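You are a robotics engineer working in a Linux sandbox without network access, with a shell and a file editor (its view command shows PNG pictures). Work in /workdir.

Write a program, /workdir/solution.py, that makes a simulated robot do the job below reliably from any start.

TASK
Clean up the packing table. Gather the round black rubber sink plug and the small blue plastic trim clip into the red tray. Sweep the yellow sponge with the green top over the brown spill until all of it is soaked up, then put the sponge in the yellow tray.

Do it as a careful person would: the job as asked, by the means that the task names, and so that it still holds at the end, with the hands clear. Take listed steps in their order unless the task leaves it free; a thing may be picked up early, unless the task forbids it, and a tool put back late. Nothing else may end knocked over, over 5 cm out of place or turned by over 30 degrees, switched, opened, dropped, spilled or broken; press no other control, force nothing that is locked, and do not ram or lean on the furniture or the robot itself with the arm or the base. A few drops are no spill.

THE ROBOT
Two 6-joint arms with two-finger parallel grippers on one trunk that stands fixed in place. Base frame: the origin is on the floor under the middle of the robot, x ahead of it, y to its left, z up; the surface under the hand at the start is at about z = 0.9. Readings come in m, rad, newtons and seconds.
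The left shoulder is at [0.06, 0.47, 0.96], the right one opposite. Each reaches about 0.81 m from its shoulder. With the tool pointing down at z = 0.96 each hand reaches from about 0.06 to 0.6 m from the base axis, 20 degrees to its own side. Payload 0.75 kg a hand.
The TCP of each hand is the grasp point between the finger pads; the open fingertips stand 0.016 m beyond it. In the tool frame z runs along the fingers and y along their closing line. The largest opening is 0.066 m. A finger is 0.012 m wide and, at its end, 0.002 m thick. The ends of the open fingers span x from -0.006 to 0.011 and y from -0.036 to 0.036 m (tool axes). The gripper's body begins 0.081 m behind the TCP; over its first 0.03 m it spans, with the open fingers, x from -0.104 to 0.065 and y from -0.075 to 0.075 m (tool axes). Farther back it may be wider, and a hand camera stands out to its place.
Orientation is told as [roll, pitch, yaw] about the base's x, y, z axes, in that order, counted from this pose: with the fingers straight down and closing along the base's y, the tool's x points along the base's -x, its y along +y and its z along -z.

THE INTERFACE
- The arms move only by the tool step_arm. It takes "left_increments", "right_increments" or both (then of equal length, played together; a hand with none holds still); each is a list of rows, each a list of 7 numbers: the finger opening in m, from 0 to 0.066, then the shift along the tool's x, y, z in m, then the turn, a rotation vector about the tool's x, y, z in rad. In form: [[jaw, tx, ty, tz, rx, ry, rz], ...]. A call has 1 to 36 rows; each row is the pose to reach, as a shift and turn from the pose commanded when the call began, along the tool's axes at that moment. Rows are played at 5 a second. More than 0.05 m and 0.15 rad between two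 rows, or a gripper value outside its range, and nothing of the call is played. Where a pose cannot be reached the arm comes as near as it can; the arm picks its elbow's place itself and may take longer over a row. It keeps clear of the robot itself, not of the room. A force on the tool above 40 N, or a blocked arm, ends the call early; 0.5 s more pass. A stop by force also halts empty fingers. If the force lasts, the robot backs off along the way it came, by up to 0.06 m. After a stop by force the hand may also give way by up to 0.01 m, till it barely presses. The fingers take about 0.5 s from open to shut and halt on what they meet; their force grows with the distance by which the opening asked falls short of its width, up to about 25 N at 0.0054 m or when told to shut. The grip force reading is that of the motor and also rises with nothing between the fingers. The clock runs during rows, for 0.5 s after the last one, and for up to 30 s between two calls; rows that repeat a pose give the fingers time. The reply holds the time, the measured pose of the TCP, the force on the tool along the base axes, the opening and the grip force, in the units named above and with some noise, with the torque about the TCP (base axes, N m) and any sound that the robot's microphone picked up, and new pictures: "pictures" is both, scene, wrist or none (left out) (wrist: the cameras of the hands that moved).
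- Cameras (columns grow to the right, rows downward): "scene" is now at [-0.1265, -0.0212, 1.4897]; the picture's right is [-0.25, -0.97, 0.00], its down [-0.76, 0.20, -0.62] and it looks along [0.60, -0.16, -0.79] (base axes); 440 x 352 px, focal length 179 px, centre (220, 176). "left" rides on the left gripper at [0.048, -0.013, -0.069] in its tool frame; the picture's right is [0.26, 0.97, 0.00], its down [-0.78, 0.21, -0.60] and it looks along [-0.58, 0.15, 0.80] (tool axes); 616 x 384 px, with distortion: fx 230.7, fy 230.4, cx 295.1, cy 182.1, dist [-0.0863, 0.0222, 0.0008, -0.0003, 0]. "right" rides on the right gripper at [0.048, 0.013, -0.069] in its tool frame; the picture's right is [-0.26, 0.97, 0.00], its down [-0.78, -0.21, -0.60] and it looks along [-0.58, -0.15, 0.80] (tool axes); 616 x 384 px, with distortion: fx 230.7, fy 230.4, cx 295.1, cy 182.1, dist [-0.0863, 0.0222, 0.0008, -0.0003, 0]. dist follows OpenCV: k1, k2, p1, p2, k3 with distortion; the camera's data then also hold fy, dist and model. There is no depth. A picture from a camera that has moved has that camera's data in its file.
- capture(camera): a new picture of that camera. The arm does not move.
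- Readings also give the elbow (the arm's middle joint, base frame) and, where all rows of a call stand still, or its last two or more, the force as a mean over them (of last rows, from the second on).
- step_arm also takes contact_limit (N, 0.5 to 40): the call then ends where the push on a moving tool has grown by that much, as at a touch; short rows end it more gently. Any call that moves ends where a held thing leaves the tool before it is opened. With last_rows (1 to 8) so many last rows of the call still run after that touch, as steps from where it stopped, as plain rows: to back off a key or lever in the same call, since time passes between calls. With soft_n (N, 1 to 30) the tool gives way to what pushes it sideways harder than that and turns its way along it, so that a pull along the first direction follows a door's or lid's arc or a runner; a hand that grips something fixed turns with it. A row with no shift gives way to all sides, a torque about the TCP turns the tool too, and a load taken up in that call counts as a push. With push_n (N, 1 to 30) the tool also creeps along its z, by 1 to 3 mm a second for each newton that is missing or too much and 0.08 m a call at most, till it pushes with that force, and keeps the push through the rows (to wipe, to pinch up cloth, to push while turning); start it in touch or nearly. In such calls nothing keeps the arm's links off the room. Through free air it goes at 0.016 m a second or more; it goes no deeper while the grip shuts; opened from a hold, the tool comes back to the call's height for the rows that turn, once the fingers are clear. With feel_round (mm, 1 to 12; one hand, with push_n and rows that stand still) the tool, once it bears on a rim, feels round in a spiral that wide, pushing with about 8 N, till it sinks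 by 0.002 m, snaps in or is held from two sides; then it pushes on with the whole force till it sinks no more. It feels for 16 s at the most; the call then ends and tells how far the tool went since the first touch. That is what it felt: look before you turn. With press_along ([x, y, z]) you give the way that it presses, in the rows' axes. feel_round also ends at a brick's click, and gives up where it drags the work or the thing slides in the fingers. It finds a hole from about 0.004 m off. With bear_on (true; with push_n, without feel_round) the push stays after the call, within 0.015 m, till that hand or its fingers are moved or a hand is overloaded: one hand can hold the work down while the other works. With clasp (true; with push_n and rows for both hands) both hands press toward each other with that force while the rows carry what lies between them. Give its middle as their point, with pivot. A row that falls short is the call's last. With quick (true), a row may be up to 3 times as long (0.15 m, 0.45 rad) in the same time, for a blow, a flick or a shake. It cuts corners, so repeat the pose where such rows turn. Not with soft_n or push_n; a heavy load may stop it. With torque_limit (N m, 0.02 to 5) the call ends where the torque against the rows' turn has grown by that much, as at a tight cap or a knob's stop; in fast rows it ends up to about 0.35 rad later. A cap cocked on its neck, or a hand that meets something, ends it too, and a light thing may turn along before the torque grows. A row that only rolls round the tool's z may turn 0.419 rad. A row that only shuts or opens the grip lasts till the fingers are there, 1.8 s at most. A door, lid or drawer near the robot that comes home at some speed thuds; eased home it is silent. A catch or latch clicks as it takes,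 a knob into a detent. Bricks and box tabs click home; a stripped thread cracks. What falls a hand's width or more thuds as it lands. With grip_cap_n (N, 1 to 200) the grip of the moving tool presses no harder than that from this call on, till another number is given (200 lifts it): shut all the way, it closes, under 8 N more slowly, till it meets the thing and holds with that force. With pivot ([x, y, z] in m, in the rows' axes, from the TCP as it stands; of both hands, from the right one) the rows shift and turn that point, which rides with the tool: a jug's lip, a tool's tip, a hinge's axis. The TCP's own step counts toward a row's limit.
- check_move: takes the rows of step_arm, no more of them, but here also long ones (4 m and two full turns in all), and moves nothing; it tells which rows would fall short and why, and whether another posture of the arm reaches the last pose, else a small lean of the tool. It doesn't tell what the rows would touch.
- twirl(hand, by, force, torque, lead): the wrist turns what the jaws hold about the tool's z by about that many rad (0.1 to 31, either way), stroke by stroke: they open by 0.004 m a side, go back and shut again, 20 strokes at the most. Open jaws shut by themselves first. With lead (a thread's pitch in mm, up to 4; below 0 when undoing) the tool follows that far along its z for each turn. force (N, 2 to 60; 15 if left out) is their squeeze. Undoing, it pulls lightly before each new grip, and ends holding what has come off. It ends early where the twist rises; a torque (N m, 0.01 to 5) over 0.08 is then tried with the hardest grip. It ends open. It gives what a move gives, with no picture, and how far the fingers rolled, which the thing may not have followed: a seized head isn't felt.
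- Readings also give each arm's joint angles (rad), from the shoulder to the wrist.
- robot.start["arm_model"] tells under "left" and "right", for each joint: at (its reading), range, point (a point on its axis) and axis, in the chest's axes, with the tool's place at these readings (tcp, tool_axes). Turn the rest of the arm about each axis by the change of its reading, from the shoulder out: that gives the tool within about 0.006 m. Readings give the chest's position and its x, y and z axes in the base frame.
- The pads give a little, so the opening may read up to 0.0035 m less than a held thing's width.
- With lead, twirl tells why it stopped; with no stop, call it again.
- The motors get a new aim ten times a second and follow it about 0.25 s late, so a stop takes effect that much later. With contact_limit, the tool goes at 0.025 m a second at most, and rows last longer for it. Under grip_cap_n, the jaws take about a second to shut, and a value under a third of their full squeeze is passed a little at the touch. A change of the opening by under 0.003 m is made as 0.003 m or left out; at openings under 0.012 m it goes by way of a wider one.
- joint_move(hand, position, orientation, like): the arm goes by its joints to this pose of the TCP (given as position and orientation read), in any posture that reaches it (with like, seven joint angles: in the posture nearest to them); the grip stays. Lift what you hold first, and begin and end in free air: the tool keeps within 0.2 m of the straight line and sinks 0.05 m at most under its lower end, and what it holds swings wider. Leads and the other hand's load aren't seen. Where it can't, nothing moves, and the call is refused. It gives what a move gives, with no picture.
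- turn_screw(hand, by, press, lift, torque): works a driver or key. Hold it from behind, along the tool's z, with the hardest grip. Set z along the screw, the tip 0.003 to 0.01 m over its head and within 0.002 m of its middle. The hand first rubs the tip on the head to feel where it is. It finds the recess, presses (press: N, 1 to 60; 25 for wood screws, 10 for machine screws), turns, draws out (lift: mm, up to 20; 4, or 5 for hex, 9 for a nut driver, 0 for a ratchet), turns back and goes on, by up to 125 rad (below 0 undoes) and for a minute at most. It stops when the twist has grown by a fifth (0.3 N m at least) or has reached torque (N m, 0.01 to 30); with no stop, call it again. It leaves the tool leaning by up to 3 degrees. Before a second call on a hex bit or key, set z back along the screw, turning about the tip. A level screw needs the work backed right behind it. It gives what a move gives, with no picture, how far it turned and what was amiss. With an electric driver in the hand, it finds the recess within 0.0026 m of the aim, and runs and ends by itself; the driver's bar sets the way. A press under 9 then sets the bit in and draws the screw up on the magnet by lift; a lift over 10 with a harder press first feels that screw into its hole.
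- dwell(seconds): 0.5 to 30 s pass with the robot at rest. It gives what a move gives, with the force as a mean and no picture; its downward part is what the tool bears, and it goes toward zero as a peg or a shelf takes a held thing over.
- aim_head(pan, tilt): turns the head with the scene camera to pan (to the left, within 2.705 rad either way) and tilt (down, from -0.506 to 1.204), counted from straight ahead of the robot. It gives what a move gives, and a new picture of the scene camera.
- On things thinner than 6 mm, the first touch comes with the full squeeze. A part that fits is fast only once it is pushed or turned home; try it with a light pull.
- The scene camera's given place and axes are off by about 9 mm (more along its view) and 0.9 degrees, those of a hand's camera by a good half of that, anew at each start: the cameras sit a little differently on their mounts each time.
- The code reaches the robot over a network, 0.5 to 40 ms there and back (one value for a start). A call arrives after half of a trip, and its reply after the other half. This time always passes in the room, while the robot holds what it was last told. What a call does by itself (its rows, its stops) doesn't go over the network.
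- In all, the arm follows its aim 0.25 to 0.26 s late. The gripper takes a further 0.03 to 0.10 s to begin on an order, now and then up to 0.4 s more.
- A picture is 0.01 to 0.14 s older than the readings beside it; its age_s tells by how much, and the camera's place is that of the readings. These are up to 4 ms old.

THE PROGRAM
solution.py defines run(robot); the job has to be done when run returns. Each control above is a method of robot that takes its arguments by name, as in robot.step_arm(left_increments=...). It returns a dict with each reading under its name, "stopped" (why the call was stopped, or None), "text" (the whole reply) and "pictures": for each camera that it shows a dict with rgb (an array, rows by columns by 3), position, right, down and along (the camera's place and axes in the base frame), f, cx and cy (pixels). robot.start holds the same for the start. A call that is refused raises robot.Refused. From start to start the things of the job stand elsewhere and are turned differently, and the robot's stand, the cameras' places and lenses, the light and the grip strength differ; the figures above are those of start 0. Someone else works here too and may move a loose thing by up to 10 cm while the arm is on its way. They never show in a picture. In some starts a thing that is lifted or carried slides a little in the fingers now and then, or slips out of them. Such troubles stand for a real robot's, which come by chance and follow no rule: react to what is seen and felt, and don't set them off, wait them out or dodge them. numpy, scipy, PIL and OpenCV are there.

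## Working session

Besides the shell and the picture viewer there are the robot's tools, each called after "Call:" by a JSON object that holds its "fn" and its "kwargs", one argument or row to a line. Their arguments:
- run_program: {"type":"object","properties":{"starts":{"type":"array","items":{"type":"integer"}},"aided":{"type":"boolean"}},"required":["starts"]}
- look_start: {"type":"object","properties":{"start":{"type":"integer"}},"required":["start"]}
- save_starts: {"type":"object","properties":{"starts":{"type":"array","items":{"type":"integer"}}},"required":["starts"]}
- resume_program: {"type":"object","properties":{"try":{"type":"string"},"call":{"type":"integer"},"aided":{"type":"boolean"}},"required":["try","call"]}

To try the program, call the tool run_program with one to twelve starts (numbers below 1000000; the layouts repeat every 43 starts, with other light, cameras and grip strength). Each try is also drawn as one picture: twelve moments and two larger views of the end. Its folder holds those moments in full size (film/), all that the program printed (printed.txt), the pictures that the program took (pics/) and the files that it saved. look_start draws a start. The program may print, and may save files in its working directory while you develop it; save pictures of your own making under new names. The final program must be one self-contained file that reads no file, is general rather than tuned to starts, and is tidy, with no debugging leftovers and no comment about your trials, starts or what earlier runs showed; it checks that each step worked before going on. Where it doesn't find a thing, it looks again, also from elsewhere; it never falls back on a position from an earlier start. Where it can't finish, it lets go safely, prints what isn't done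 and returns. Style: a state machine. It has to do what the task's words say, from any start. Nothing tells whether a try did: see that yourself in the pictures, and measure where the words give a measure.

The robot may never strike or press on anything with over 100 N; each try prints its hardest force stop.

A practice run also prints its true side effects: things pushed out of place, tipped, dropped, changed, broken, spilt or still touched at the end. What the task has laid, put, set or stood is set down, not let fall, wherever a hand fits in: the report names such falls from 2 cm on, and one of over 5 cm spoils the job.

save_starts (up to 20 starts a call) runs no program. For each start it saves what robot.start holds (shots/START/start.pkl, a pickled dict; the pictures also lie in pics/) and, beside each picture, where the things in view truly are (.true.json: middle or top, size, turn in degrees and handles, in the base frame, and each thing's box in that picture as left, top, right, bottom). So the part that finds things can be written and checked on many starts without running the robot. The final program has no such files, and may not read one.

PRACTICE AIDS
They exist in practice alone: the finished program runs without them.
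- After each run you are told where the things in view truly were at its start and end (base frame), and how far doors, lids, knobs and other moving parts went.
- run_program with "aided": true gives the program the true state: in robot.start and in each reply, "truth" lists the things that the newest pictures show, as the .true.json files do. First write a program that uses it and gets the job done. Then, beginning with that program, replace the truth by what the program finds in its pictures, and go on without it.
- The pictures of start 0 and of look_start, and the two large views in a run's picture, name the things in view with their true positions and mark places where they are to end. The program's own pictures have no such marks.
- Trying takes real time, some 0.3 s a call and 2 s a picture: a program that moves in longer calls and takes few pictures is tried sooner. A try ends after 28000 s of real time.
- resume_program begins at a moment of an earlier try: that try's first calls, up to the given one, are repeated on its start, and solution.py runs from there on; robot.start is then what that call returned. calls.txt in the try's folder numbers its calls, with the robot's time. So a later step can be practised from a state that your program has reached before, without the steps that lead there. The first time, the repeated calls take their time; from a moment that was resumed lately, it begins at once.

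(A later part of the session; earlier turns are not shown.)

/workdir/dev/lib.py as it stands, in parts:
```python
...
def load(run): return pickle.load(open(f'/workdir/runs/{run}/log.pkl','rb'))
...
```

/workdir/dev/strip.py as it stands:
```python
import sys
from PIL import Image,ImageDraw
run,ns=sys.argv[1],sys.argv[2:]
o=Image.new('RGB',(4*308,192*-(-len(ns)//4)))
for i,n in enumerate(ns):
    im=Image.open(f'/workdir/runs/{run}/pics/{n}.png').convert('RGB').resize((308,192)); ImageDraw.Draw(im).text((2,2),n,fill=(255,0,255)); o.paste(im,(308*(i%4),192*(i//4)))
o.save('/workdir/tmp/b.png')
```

Call:
{"fn": "run_program", "kwargs": {
  "starts": [712,713,714,715,716,717,718,719,720,721,722,723]
}}

```text
start 712: the program ran to its end; ended at 289 s after 159 calls; force stops 0; side effects: none; picture: runs/090_start712/film.png
truly, at the start (base frame, m): parts tray middle [0.375, 0.093, 0.92], turned 33.0 degrees; sink plug middle [0.629, 0.077, 0.91], turned 65.0 degrees; sponge middle [0.362, -0.218, 0.916]; parts tray middle [0.634, -0.143, 0.915], turned -92.0 degrees; brake pad box middle [0.43, -0.4, 0.937], turned -86.0 degrees
truly, at the end (base frame, m): trim clip middle [0.35, 0.082, 0.913], turned -143.0 degrees; parts tray middle [0.374, 0.093, 0.92], turned 33.0 degrees; sink plug middle [0.385, 0.096, 0.914], turned 87.0 degrees; sponge middle [0.636, -0.149, 0.92]; parts tray middle [0.632, -0.146, 0.915], turned -92.0 degrees; fuel filter box middle [0.43, -0.58, 0.97], turned -98.0 degrees; brake pad box middle [0.43, -0.4, 0.937], turned -86.0 degrees; parts tray middle [0.42, -0.8, 0.93], turned -90.0 degrees
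truly, parts that move: top packing table drawer slides from 0 (shut) to 336 (open) mm: 0 at the start, 0 to 0 on the way, 0 at the end; scanner clear key slides from 0 (shut) to 4 (open) mm: -0 at the start, -0 to -0 on the way, -0 at the end; second packing table drawer slides from 0 (shut) to 336 (open) mm: 0 at the start, 0 to 0 on the way, 0 at the end
The job is done.

start 713: the program ran to its end; ended at 258 s after 147 calls; force stops 0; side effects: none; picture: runs/090_start713/film.png
truly, at the start (base frame, m): parts tray middle [0.404, 0.092, 0.92], turned -123.0 degrees; sink plug middle [0.494, 0.27, 0.91], turned -140.0 degrees; sponge middle [0.374, -0.249, 0.916]; parts tray middle [0.552, -0.193, 0.915], turned -170.0 degrees; brake pad box middle [0.43, -0.4, 0.937], turned -86.0 degrees
truly, at the end (base frame, m): trim clip middle [0.393, 0.118, 0.913], turned 156.0 degrees; parts tray middle [0.41, 0.099, 0.92], turned -120.0 degrees; sink plug middle [0.419, 0.075, 0.914], turned 167.0 degrees; sponge middle [0.551, -0.192, 0.92]; parts tray middle [0.552, -0.193, 0.915], turned -170.0 degrees; fuel filter box middle [0.43, -0.58, 0.97], turned -98.0 degrees; brake pad box middle [0.43, -0.4, 0.937], turned -86.0 degrees; parts tray middle [0.42, -0.8, 0.93], turned -90.0 degrees
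truly, parts that move: top packing table drawer slides from 0 (shut) to 336 (open) mm: 0 at the start, 0 to 0 on the way, 0 at the end; scanner clear key slides from 0 (shut) to 4 (open) mm: -0 at the start, -0 to -0 on the way, -0 at the end; second packing table drawer slides from 0 (shut) to 336 (open) mm: 0 at the start, 0 to 0 on the way, 0 at the end
The job is done.

start 714: the program ran to its end; ended at 281 s after 151 calls; force stops 0; side effects: none; picture: runs/090_start714/film.png
truly, at the start (base frame, m): trim clip middle [0.428, 0.298, 0.909], turned 86.0 degrees; parts tray middle [0.421, 0.144, 0.92], turned -158.0 degrees; sink plug middle [0.546, 0.17, 0.91], turned -168.0 degrees; sponge middle [0.387, -0.178, 0.916]; parts tray middle [0.547, -0.08, 0.915], turned -100.0 degrees; brake pad box middle [0.38, -0.35, 0.937], turned -86.0 degrees
truly, at the end (base frame, m): trim clip middle [0.404, 0.166, 0.913], turned 115.0 degrees; parts tray middle [0.42, 0.146, 0.92], turned -157.0 degrees; sink plug middle [0.442, 0.134, 0.914], turned -175.0 degrees; sponge middle [0.544, -0.079, 0.92]; parts tray middle [0.545, -0.082, 0.915], turned -101.0 degrees; fuel filter box middle [0.38, -0.53, 0.97], turned -98.0 degrees; brake pad box middle [0.38, -0.35, 0.937], turned -86.0 degrees; parts tray middle [0.37, -0.75, 0.93], turned -90.0 degrees
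truly, parts that move: top packing table drawer slides from 0 (shut) to 336 (open) mm: 0 at the start, 0 to 0 on the way, 0 at the end; second packing table drawer slides from 0 (shut) to 336 (open) mm: 0 at the start, 0 to 0 on the way, 0 at the end
The job is done.

start 715: the program ran to its end; ended at 277 s after 159 calls; force stops 0; side effects: none; picture: runs/090_start715/film.png
truly, at the start (base frame, m): trim clip middle [0.327, 0.187, 0.909], turned 85.0 degrees; parts tray middle [0.396, 0.082, 0.92], turned -172.0 degrees; sink plug middle [0.702, 0.094, 0.91], turned -43.0 degrees; sponge middle [0.348, -0.189, 0.916]; parts tray middle [0.584, -0.227, 0.915], turned -29.0 degrees; brake pad box middle [0.43, -0.4, 0.937], turned -86.0 degrees
truly, at the end (base frame, m): trim clip middle [0.384, 0.106, 0.913], turned 94.0 degrees; parts tray middle [0.395, 0.08, 0.92], turned -171.0 degrees; sink plug middle [0.401, 0.069, 0.914], turned -49.0 degrees; sponge middle [0.584, -0.227, 0.92]; parts tray middle [0.584, -0.227, 0.915], turned -29.0 degrees; fuel filter box middle [0.43, -0.58, 0.97], turned -98.0 degrees; brake pad box middle [0.43, -0.4, 0.937], turned -86.0 degrees; parts tray middle [0.42, -0.8, 0.93], turned -90.0 degrees
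truly, parts that move: top packing table drawer slides from 0 (shut) to 336 (open) mm: 0 at the start, 0 to 0 on the way, 0 at the end; scanner clear key slides from 0 (shut) to 4 (open) mm: -0 at the start, -0 to -0 on the way, -0 at the end; second packing table drawer slides from 0 (shut) to 336 (open) mm: 0 at the start, 0 to 0 on the way, 0 at the end
The job is done.

start 716: the program ran to its end; ended at 426 s after 221 calls; force stops 0; side effects: none; picture: runs/090_start716/film.png
truly, at the start (base frame, m): parts tray middle [0.483, -0.137, 0.92], turned 96.0 degrees; sink plug middle [0.644, -0.133, 0.91], turned 51.0 degrees; sponge middle [0.415, -0.392, 0.916]; parts tray middle [0.676, -0.3, 0.915], turned -136.0 degrees; brake pad box middle [0.43, -0.6, 0.937], turned -86.0 degrees
truly, at the end (base frame, m): trim clip middle [0.509, -0.154, 0.913], turned 160.0 degrees; parts tray middle [0.486, -0.14, 0.92], turned 95.0 degrees; sink plug middle [0.494, -0.121, 0.914], turned 73.0 degrees; sponge middle [0.674, -0.304, 0.92]; parts tray middle [0.676, -0.3, 0.915], turned -136.0 degrees; brake pad box middle [0.43, -0.6, 0.937], turned -86.0 degrees; fuel filter box middle [0.43, -0.78, 0.97], turned -98.0 degrees
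truly, parts that move: top packing table drawer slides from 0 (shut) to 336 (open) mm: 0 at the start, 0 to 0 on the way, 0 at the end; second packing table drawer slides from 0 (shut) to 336 (open) mm: 0 at the start, 0 to 0 on the way, 0 at the end
PICK_PART: the trim clip is not where it was
The job is done.

start 717: the program ran to its end; ended at 264 s after 138 calls; force stops 0; side effects: none; picture: runs/090_start717/film.png
truly, at the start (base frame, m): trim clip middle [0.385, 0.239, 0.909], turned 73.0 degrees; parts tray middle [0.41, 0.031, 0.92], turned 170.0 degrees; sink plug middle [0.562, 0.122, 0.91], turned 87.0 degrees; sponge middle [0.411, -0.287, 0.916]; parts tray middle [0.6, -0.174, 0.915], turned -83.0 degrees; brake pad box middle [0.38, -0.45, 0.937], turned -86.0 degrees
truly, at the end (base frame, m): trim clip middle [0.387, 0.042, 0.913], turned 172.0 degrees; parts tray middle [0.412, 0.034, 0.92], turned 170.0 degrees; sink plug middle [0.427, 0.016, 0.914], turned 68.0 degrees; sponge middle [0.603, -0.172, 0.92]; parts tray middle [0.6, -0.174, 0.915], turned -83.0 degrees; brake pad box middle [0.38, -0.45, 0.937], turned -86.0 degrees; fuel filter box middle [0.38, -0.63, 0.97], turned -98.0 degrees
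truly, parts that move: top packing table drawer slides from 0 (shut) to 336 (open) mm: 0 at the start, 0 to 0 on the way, 0 at the end; second packing table drawer slides from 0 (shut) to 336 (open) mm: 0 at the start, 0 to 0 on the way, 0 at the end
The job is done.

start 718: the program ran to its end; ended at 283 s after 155 calls; force stops 0; side effects: none; picture: runs/090_start718/film.png
truly, at the start (base frame, m): trim clip middle [0.49, 0.33, 0.909], turned 170.0 degrees; parts tray middle [0.404, 0.085, 0.92], turned -24.0 degrees; sink plug middle [0.691, 0.277, 0.91], turned -131.0 degrees; sponge middle [0.334, -0.215, 0.916]; parts tray middle [0.661, -0.062, 0.915], turned -58.0 degrees; brake pad box middle [0.43, -0.4, 0.937], turned -86.0 degrees
truly, at the end (base frame, m): trim clip middle [0.389, 0.103, 0.913], turned 172.0 degrees; parts tray middle [0.411, 0.086, 0.92], turned -25.0 degrees; sink plug middle [0.422, 0.069, 0.914], turned 177.0 degrees; sponge middle [0.666, -0.06, 0.92]; parts tray middle [0.661, -0.062, 0.915], turned -58.0 degrees; fuel filter box middle [0.43, -0.58, 0.97], turned -98.0 degrees; brake pad box middle [0.43, -0.4, 0.937], turned -86.0 degrees; parts tray middle [0.42, -0.8, 0.93], turned -90.0 degrees
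truly, parts that move: top packing table drawer slides from 0 (shut) to 336 (open) mm: 0 at the start, 0 to 0 on the way, 0 at the end; second packing table drawer slides from 0 (shut) to 336 (open) mm: 0 at the start, 0 to 0 on the way, 0 at the end
The job is done.

start 719: the program ran to its end; ended at 302 s after 170 calls; force stops 0; side effects: none; picture: runs/090_start719/film.png
truly, at the start (base frame, m): trim clip middle [0.445, 0.239, 0.909], turned 156.0 degrees; parts tray middle [0.547, 0.018, 0.92], turned 15.0 degrees; sink plug middle [0.53, 0.232, 0.91], turned 170.0 degrees; sponge middle [0.496, -0.258, 0.916]; parts tray middle [0.654, -0.143, 0.915], turned -27.0 degrees; brake pad box middle [0.43, -0.4, 0.937], turned -86.0 degrees
truly, at the end (base frame, m): trim clip middle [0.535, 0.038, 0.913], turned 115.0 degrees; parts tray middle [0.543, 0.029, 0.92], turned 16.0 degrees; sink plug middle [0.567, 0.012, 0.914], turned 145.0 degrees; sponge middle [0.659, -0.146, 0.92]; parts tray middle [0.654, -0.143, 0.915], turned -27.0 degrees; fuel filter box middle [0.43, -0.58, 0.97], turned -98.0 degrees; brake pad box middle [0.43, -0.4, 0.937], turned -86.0 degrees; parts tray middle [0.42, -0.8, 0.93], turned -90.0 degrees
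truly, parts that move: top packing table drawer slides from 0 (shut) to 336 (open) mm: 0 at the start, 0 to 0 on the way, 0 at the end; scanner clear key slides from 0 (shut) to 4 (open) mm: -0 at the start, -0 to -0 on the way, -0 at the end; second packing table drawer slides from 0 (shut) to 336 (open) mm: 0 at the start, 0 to 0 on the way, 0 at the end
The job is done.

start 720: the program ran to its end; ended at 1168 s after 452 calls; force stops 0; side effects: none; picture: runs/090_start720/film.png
truly, at the start (base frame, m): trim clip middle [0.357, 0.131, 0.909], turned -132.0 degrees; parts tray middle [0.488, -0.023, 0.92], turned -179.0 degrees; sink plug middle [0.584, 0.175, 0.91], turned 58.0 degrees; sponge middle [0.358, -0.223, 0.916]; parts tray middle [0.66, -0.186, 0.915], turned 0.0 degrees; brake pad box middle [0.38, -0.45, 0.937], turned -86.0 degrees
truly, at the end (base frame, m): parts tray middle [0.493, -0.017, 0.92], turned -178.0 degrees; sink plug middle [0.51, -0.038, 0.914], turned 25.0 degrees; sponge middle [0.661, -0.186, 0.92]; parts tray middle [0.66, -0.186, 0.915], turned 0.0 degrees; brake pad box middle [0.38, -0.45, 0.937], turned -86.0 degrees; fuel filter box middle [0.38, -0.63, 0.97], turned -98.0 degrees
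truly, parts that move: top packing table drawer slides from 0 (shut) to 336 (open) mm: 0 at the start, 0 to 0 on the way, 0 at the end; scanner clear key slides from 0 (shut) to 4 (open) mm: -0 at the start, -0 to -0 on the way, -0 at the end; second packing table drawer slides from 0 (shut) to 336 (open) mm: 0 at the start, 0 to 0 on the way, 0 at the end
SET_DOWN_PART: the trim clip slipped out of the fingers
FIND_PART: the trim clip is nowhere to be seen
FIND_PART: the trim clip is nowhere to be seen
FIND_PART: the trim clip is nowhere to be seen
FIND_PART: the trim clip is nowhere to be seen
FIND_PART: the trim clip is nowhere to be seen
FIND_PART: the trim clip is nowhere to be seen
FIND_PART: the trim clip is nowhere to be seen
FIND_PART: the trim clip is nowhere to be seen
FIND_PART: the trim clip is nowhere to be seen
FIND_PART: the trim clip is nowhere to be seen
FIND_PART: the trim clip is nowhere to be seen
Not done: putting away the trim clip

start 721: the program ran to its end; ended at 321 s after 180 calls; force stops 0; side effects: none; picture: runs/090_start721/film.png
truly, at the start (base frame, m): trim clip middle [0.299, 0.245, 0.909], turned 65.0 degrees; parts tray middle [0.412, 0.266, 0.92], turned -97.0 degrees; sink plug middle [0.672, 0.252, 0.91], turned -129.0 degrees; sponge middle [0.381, -0.195, 0.916]; parts tray middle [0.58, -0.117, 0.917], turned -95.0 degrees; brake pad box middle [0.38, -0.35, 0.937], turned -86.0 degrees
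truly, at the end (base frame, m): trim clip middle [0.382, 0.269, 0.913], turned -168.0 degrees; parts tray middle [0.413, 0.262, 0.92], turned -97.0 degrees; sink plug middle [0.428, 0.247, 0.914], turned -162.0 degrees; sponge middle [0.579, -0.114, 0.922]; parts tray middle [0.58, -0.117, 0.917], turned -96.0 degrees; fuel filter box middle [0.38, -0.53, 0.97], turned -98.0 degrees; brake pad box middle [0.38, -0.35, 0.937], turned -86.0 degrees; parts tray middle [0.37, -0.75, 0.93], turned -90.0 degrees
truly, parts that move: top packing table drawer slides from 0 (shut) to 336 (open) mm: 0 at the start, 0 to 0 on the way, 0 at the end; scanner clear key slides from 0 (shut) to 4 (open) mm: -0 at the start, -0 to -0 on the way, -0 at the end; second packing table drawer slides from 0 (shut) to 336 (open) mm: 0 at the start, 0 to 0 on the way, 0 at the end
The job is done.

start 722: the program ran to its end; ended at 1062 s after 393 calls; force stops 0; side effects: blue clip on the floor; picture: runs/090_start722/film.png
truly, at the start (base frame, m): trim clip middle [0.36, 0.278, 0.909], turned -107.0 degrees; parts tray middle [0.349, 0.093, 0.92], turned 67.0 degrees; sink plug middle [0.584, 0.188, 0.91], turned -32.0 degrees; sponge middle [0.293, -0.179, 0.916]; parts tray middle [0.519, -0.181, 0.915], turned -93.0 degrees; brake pad box middle [0.38, -0.4, 0.937], turned -86.0 degrees
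truly, at the end (base frame, m): parts tray middle [0.352, 0.092, 0.92], turned 67.0 degrees; sink plug middle [0.361, 0.072, 0.914], turned -71.0 degrees; sponge middle [0.518, -0.182, 0.92]; parts tray middle [0.519, -0.181, 0.915], turned -93.0 degrees; fuel filter box middle [0.38, -0.58, 0.97], turned -98.0 degrees; brake pad box middle [0.38, -0.4, 0.937], turned -86.0 degrees; parts tray middle [0.37, -0.8, 0.93], turned -90.0 degrees
truly, parts that move: top packing table drawer slides from 0 (shut) to 336 (open) mm: 0 at the start, 0 to 0 on the way, 0 at the end; scanner clear key slides from 0 (shut) to 4 (open) mm: -0 at the start, -0 to -0 on the way, -0 at the end; second packing table drawer slides from 0 (shut) to 336 (open) mm: 0 at the start, 0 to 0 on the way, 0 at the end
SET_DOWN_PART: the trim clip slipped out of the fingers
FIND_PART: the trim clip is nowhere to be seen
FIND_PART: the trim clip is nowhere to be seen
FIND_PART: the trim clip is nowhere to be seen
FIND_PART: the trim clip is nowhere to be seen
FIND_PART: the trim clip is nowhere to be seen
FIND_PART: the trim clip is nowhere to be seen
FIND_PART: the trim clip is nowhere to be seen
FIND_PART: the trim clip is nowhere to be seen
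FIND_PART: the trim clip is nowhere to be seen
FIND_PART: the trim clip is nowhere to be seen
FIND_PART: the trim clip is nowhere to be seen
Not done: putting away the trim clip

start 723: the program ran to its end; ended at 320 s after 180 calls; force stops 0; side effects: none; picture: runs/090_start723/film.png
truly, at the start (base frame, m): trim clip middle [0.447, 0.26, 0.909], turned -55.0 degrees; parts tray middle [0.47, 0.025, 0.92], turned -100.0 degrees; sink plug middle [0.528, 0.168, 0.91], turned 153.0 degrees; sponge middle [0.337, -0.236, 0.916]; parts tray middle [0.587, -0.204, 0.915], turned 81.0 degrees; brake pad box middle [0.43, -0.45, 0.937], turned -86.0 degrees
truly, at the end (base frame, m): trim clip middle [0.453, 0.036, 0.912], turned -30.0 degrees; parts tray middle [0.47, 0.029, 0.92], turned -100.0 degrees; sink plug middle [0.486, 0.008, 0.914], turned 127.0 degrees; sponge middle [0.587, -0.201, 0.92]; parts tray middle [0.587, -0.204, 0.915], turned 81.0 degrees; brake pad box middle [0.43, -0.45, 0.937], turned -86.0 degrees; fuel filter box middle [0.43, -0.63, 0.97], turned -98.0 degrees
truly, parts that move: top packing table drawer slides from 0 (shut) to 336 (open) mm: 0 at the start, 0 to 0 on the way, 0 at the end; second packing table drawer slides from 0 (shut) to 336 (open) mm: 0 at the start, 0 to 0 on the way, 0 at the end
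PICK_PART: the sink plug is not where it was
PICK_PART: the fingers missed the trim clip
The job is done.
```

```bash
cd /workdir && cmp solution.py tmp/final_v6.py && echo same; for r in 720 722; do echo $r; sed -n '40,85p' runs/090_start$r/calls.txt | awk '{printf "%s:%s%s ", $1,$2,($4=="step_arm"?"":"("$4")")}'; echo; ls runs/090_start$r/pics | grep png | sed -n '10,45p' | sed 's/.png//' | tr '\n' ' '; echo; done
```

```text
same
720
40:75.5 41:76.6 42:77.7 43:78.9 44:80.0 45:81.0 46:83.5 47:84.4 48:89.6 49:93.2 50:94.3 51:95.5 52:96.6 53:97.8 54:98.9 55:100.0 56:101.2 57:102.3 58:103.7 59:104.5 60:105.8 61:107.2 62:108.3 63:111.5 64:113.2 65:116.8 66:119.2 67:121.5 68:124.3 69:127.1 70:129.9 71:133.0 72:135.5 73:137.5 74:140.0 75:145.5 76:150.2 77:152.2 78:157.2 79:162.0 80:163.7 81:167.0 82:169.3 83:171.7 84:174.5 85:177.3 
009_left 021_left 040_left 041_left 043_left 044_left 046_left 047_left 061_left 080_left 081_left 083_left 084_left 085_left 087_left 088_left 089_left 091_left 092_left 093_left 095_left 098_right 099_right 102_left 103_left 104_left 106_left 107_left 108_left 109_left 111_left 112_left 113_left 114_left 116_left 117_left 
722
40:76.3 41:77.5 42:78.6 43:79.5 44:81.6 45:82.5 46:86.2 47:88.3 48:90.1 49:92.0 50:94.2 51:97.2 52:99.6 53:101.9 54:104.7 55:107.4 56:110.2 57:113.7 58:116.1 59:118.5 60:121.0 61:125.6 62:131.1 63:135.5 64:137.9 65:140.6 66:143.0 67:146.3 68:150.5 69:152.9 70:155.3 71:157.4 72:162.2 73:166.5 74:168.7 75:171.7 76:174.0 77:176.3 78:179.1 79:181.9 80:184.6 81:189.4 82:191.8 83:194.2 84:196.6 85:200.4 
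009_left 021_left 039_left 040_left 042_left 043_left 045_left 046_left 059_left 063_left 064_left 066_left 067_left 069_left 070_left 071_left 073_left 074_left 076_left 077_left 078_left 081_right 083_right 084_right 085_right 087_right 088_right 089_right 091_right 092_right 093_right 096_left 097_left 098_left 100_left 101_left 
```

View /workdir/runs/090_start720/film.png

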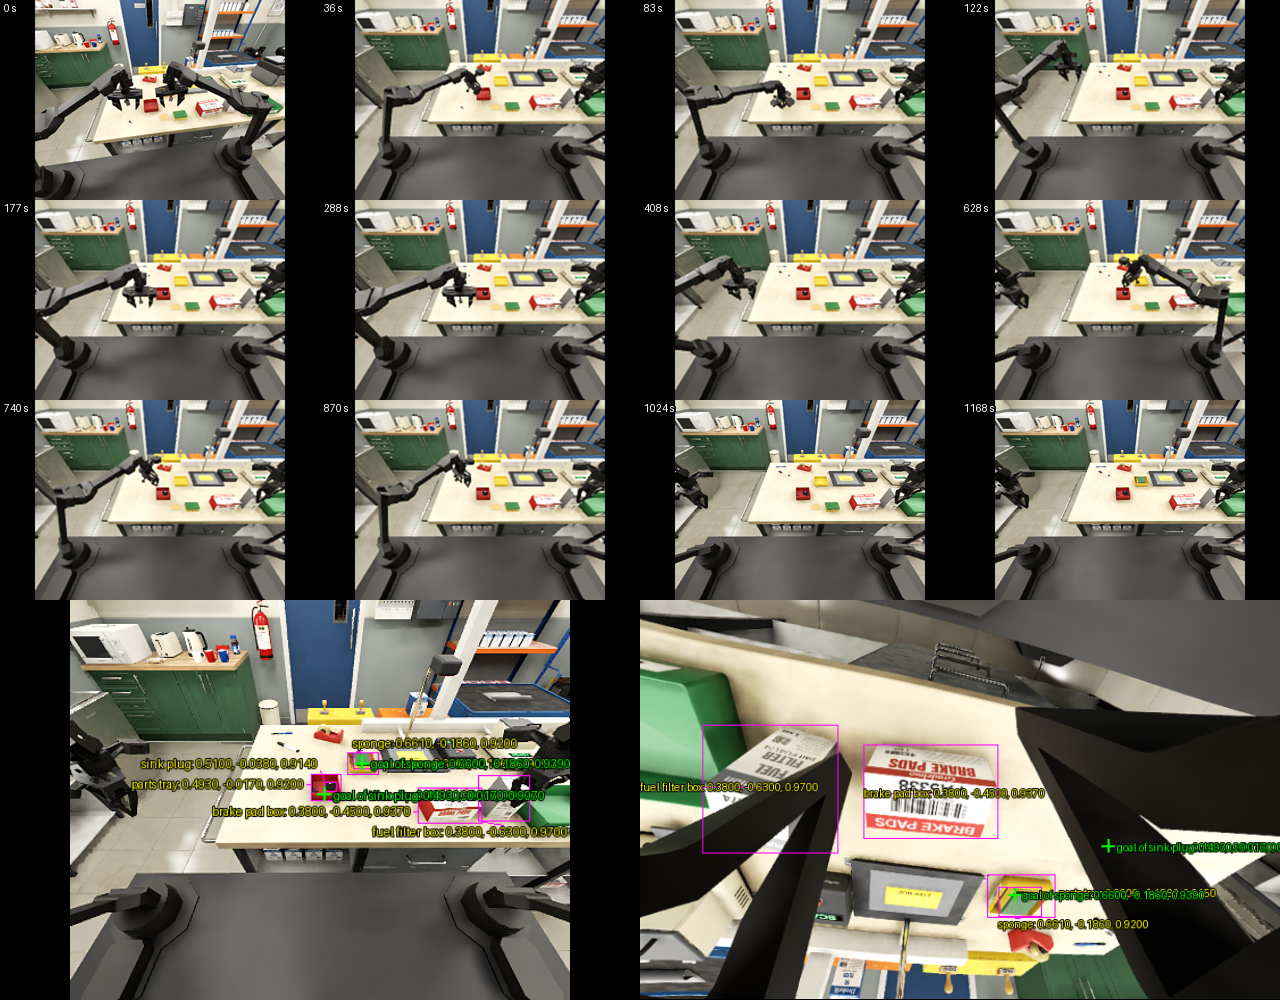

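```bash
cd /workdir && python3 - <<'EOF'
from PIL import Image, ImageDraw
fs=[('720',n) for n in ('046_left','047_left','061_left','080_left','081_left','083_left')]
o=Image.new('RGB',(1232,1152))
for i,(r,n) in enumerate(fs):
    im=Image.open(f'/workdir/runs/090_start{r}/pics/{n}.png').convert('RGB'); ImageDraw.Draw(im).text((2,2),r+' '+n,fill=(255,0,255)); o.paste(im,(616*(i%2),384*(i//2)))
o.save('/workdir/tmp/a.png')
EOF
python3 dev/strip.py 090_start722 042_left 043_left 045_left 046_left 059_left 063_left 064_left 066_left; python3 - <<'EOF'
import json
for r,ns in (('720',('046_left','047_left','061_left','080_left')),('722',('045_left','046_left','059_left','063_left'))):
    for n in ns:
        j=json.load(open(f'/workdir/runs/090_start{r}/pics/{n}.json')); print(r,n,{k:j[k] for k in j if k in('position','along','time_s','t')})
EOF
```

```text
720 046_left {'position': [0.3826, 0.1788, 1.0665], 'along': [-0.2839, -0.6073, -0.742]}
720 047_left {'position': [0.3784, 0.1775, 1.03], 'along': [-0.2907, -0.6065, -0.74]}
720 061_left {'position': [0.3934, 0.0868, 1.0557], 'along': [0.6539, -0.577, -0.4894]}
720 080_left {'position': [0.3863, 0.0935, 1.1029], 'along': [0.6452, -0.5644, -0.515]}
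722 045_left {'position': [0.3685, 0.3258, 1.0666], 'along': [-0.0501, -0.5946, -0.8025]}
722 046_left {'position': [0.3662, 0.3265, 1.0275], 'along': [-0.0573, -0.5961, -0.8009]}
722 059_left {'position': [0.3051, 0.1908, 1.0803], 'along': [0.3741, -0.4328, -0.8202]}
722 063_left {'position': [0.3108, 0.1406, 1.1585], 'along': [0.4407, -0.3608, -0.8219]}
```

View /workdir/tmp/a.png

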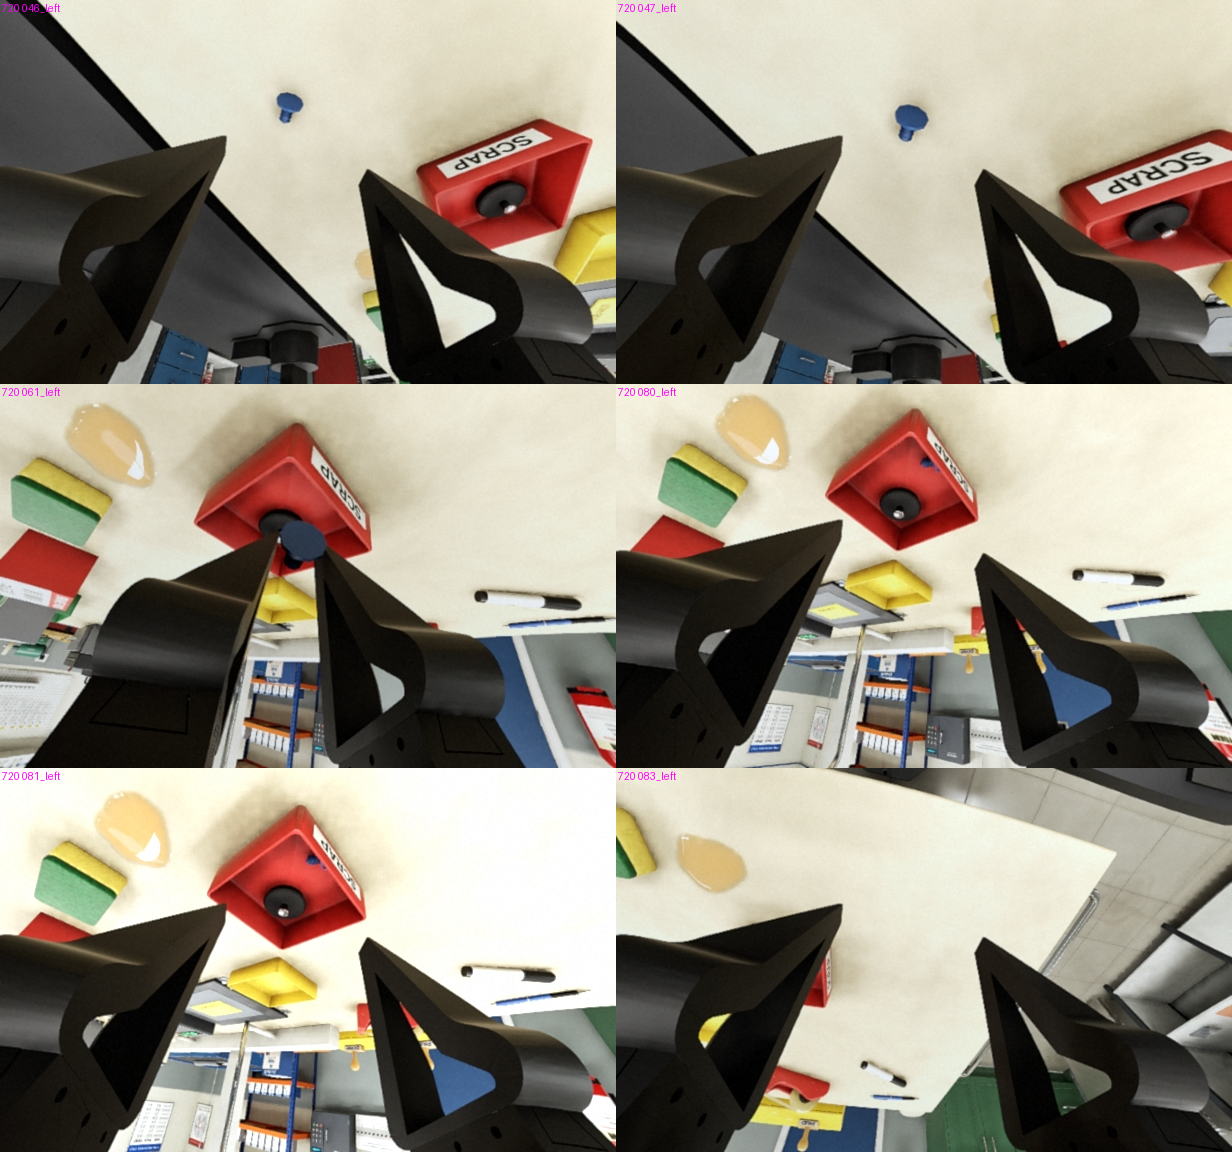

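View /workdir/tmp/b.png

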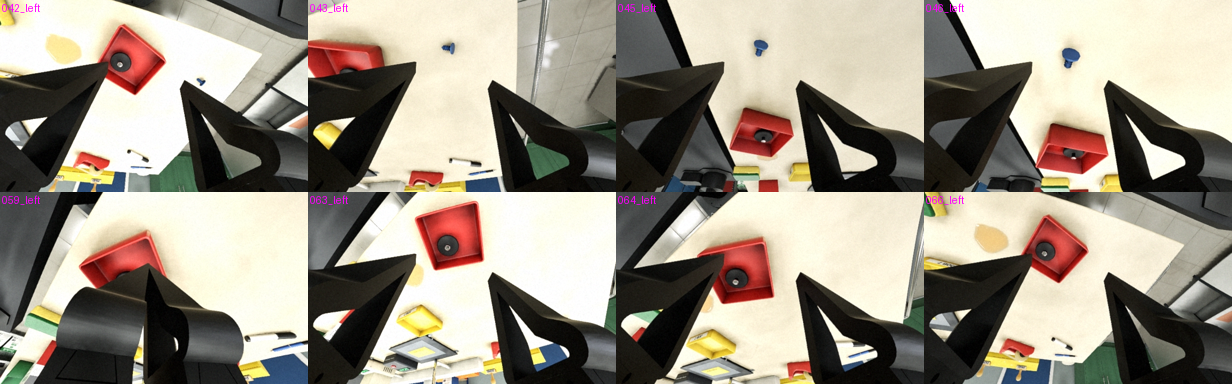

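```bash
cd /workdir && grep -l "trim clip slipped" runs/0[6-9]*/printed.txt | tr '\n' ' '; echo; grep -l "plug slipped" runs/0[6-9]*/printed.txt | tr '\n' ' '; echo; grep -l "sponge slipped" runs/0[6-9]*/printed.txt | tr '\n' ' '; echo; ls -d runs/0[6-9]* | wc -l; for f in $(grep -l "trim clip slipped" runs/0[6-9]*/trace.txt); do grep -q INJECT $(dirname $f)/printed.txt && continue; echo "== $f"; awk '/^  #/{a=b;b=c;c=$0} /trim clip slipped/{print a; print b; print c; w=1} w&&/see trim clip/{print; w=0}' $f | cut -c1-175; done
```

```text
runs/064_start333/printed.txt runs/068_start371/printed.txt runs/068_start377/printed.txt runs/071_start395/printed.txt runs/071_start402/printed.txt runs/077_start416/printed.txt runs/090_start720/printed.txt runs/090_start722/printed.txt 


209
== runs/064_start333/trace.txt
  #49 l t=84.3 n=3 p=[0.3537, 0.128, 0.919] o=[0.0, -0.096, -2.251] F=[-5.46, 4.78, 3.7] w=0.0205 ff=12.8 pic {'grip_cap_n': 15}  
  #50 l t=85.2 n=2 p=[0.3506, 0.1309, 0.9223] o=[-0.024, -0.094, -2.252] F=[-8.6, 8.3, -4.5] w=0.0208 ff=4.0 pic {'grip_cap_n': 4}  
  #51 l t=89.3 n=23 p=[0.4076, 0.0722, 1.012] o=[-0.082, -0.321, -1.415] F=[4.5, -4.0, 2.3] w=0.0 ff=14.3 pic  stopped in row 14 (left hand): the held thing left the tool; the
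    see trim clip  [0.3887 0.1198 1.0743] twist [ 3.8 -3.5  0. ] rise 0.0002
== runs/068_start371/trace.txt
  #49 l t=86.7 n=3 p=[0.3212, 0.1826, 0.917] o=[0.0, -0.028, -1.651] F=[-4.27, 3.43, 6.51] w=0.02 ff=14.1 pic {'grip_cap_n': 15}  
  #50 l t=87.6 n=2 p=[0.3199, 0.1853, 0.9182] o=[-0.012, -0.016, -1.651] F=[-3.5, 3.6, -6.0] w=0.0203 ff=5.7 pic {'grip_cap_n': 4}  
  #51 l t=89.4 n=13 p=[0.332, 0.1698, 1.0034] o=[-0.011, -0.012, -1.503] F=[11.6, -12.1, 2.4] w=0.002 ff=0.0 pic  stopped in row 6 (left hand): the held thing left the tool; t
    see trim clip  [0.3199 0.1957 2.7453] twist [ 2.5 -2.   0. ] rise 0.0075
== runs/068_start377/trace.txt
  #68 l t=125.6 n=3 p=[0.3566, 0.1839, 0.9164] o=[-0.023, -0.017, -1.99] F=[0.57, -0.63, 9.37] w=0.0203 ff=14.5 pic {'grip_cap_n': 15}  
  #69 l t=126.6 n=2 p=[0.3541, 0.1862, 0.9181] o=[-0.044, -0.01, -1.991] F=[-8.8, 8.6, -4.8] w=0.0207 ff=3.4 pic {'grip_cap_n': 4}  
  #70 l t=128.7 n=20 p=[0.3661, 0.2013, 0.9962] o=[-0.052, 0.002, -1.704] F=[4.5, -3.5, 3.0] w=0.0 ff=23.8 pic  stopped in row 7 (left hand): the held thing left the tool; the
    see trim clip  [0.3495 0.1943 0.0594] twist [ 1.3 -1.3  0. ] rise 0.0040
```

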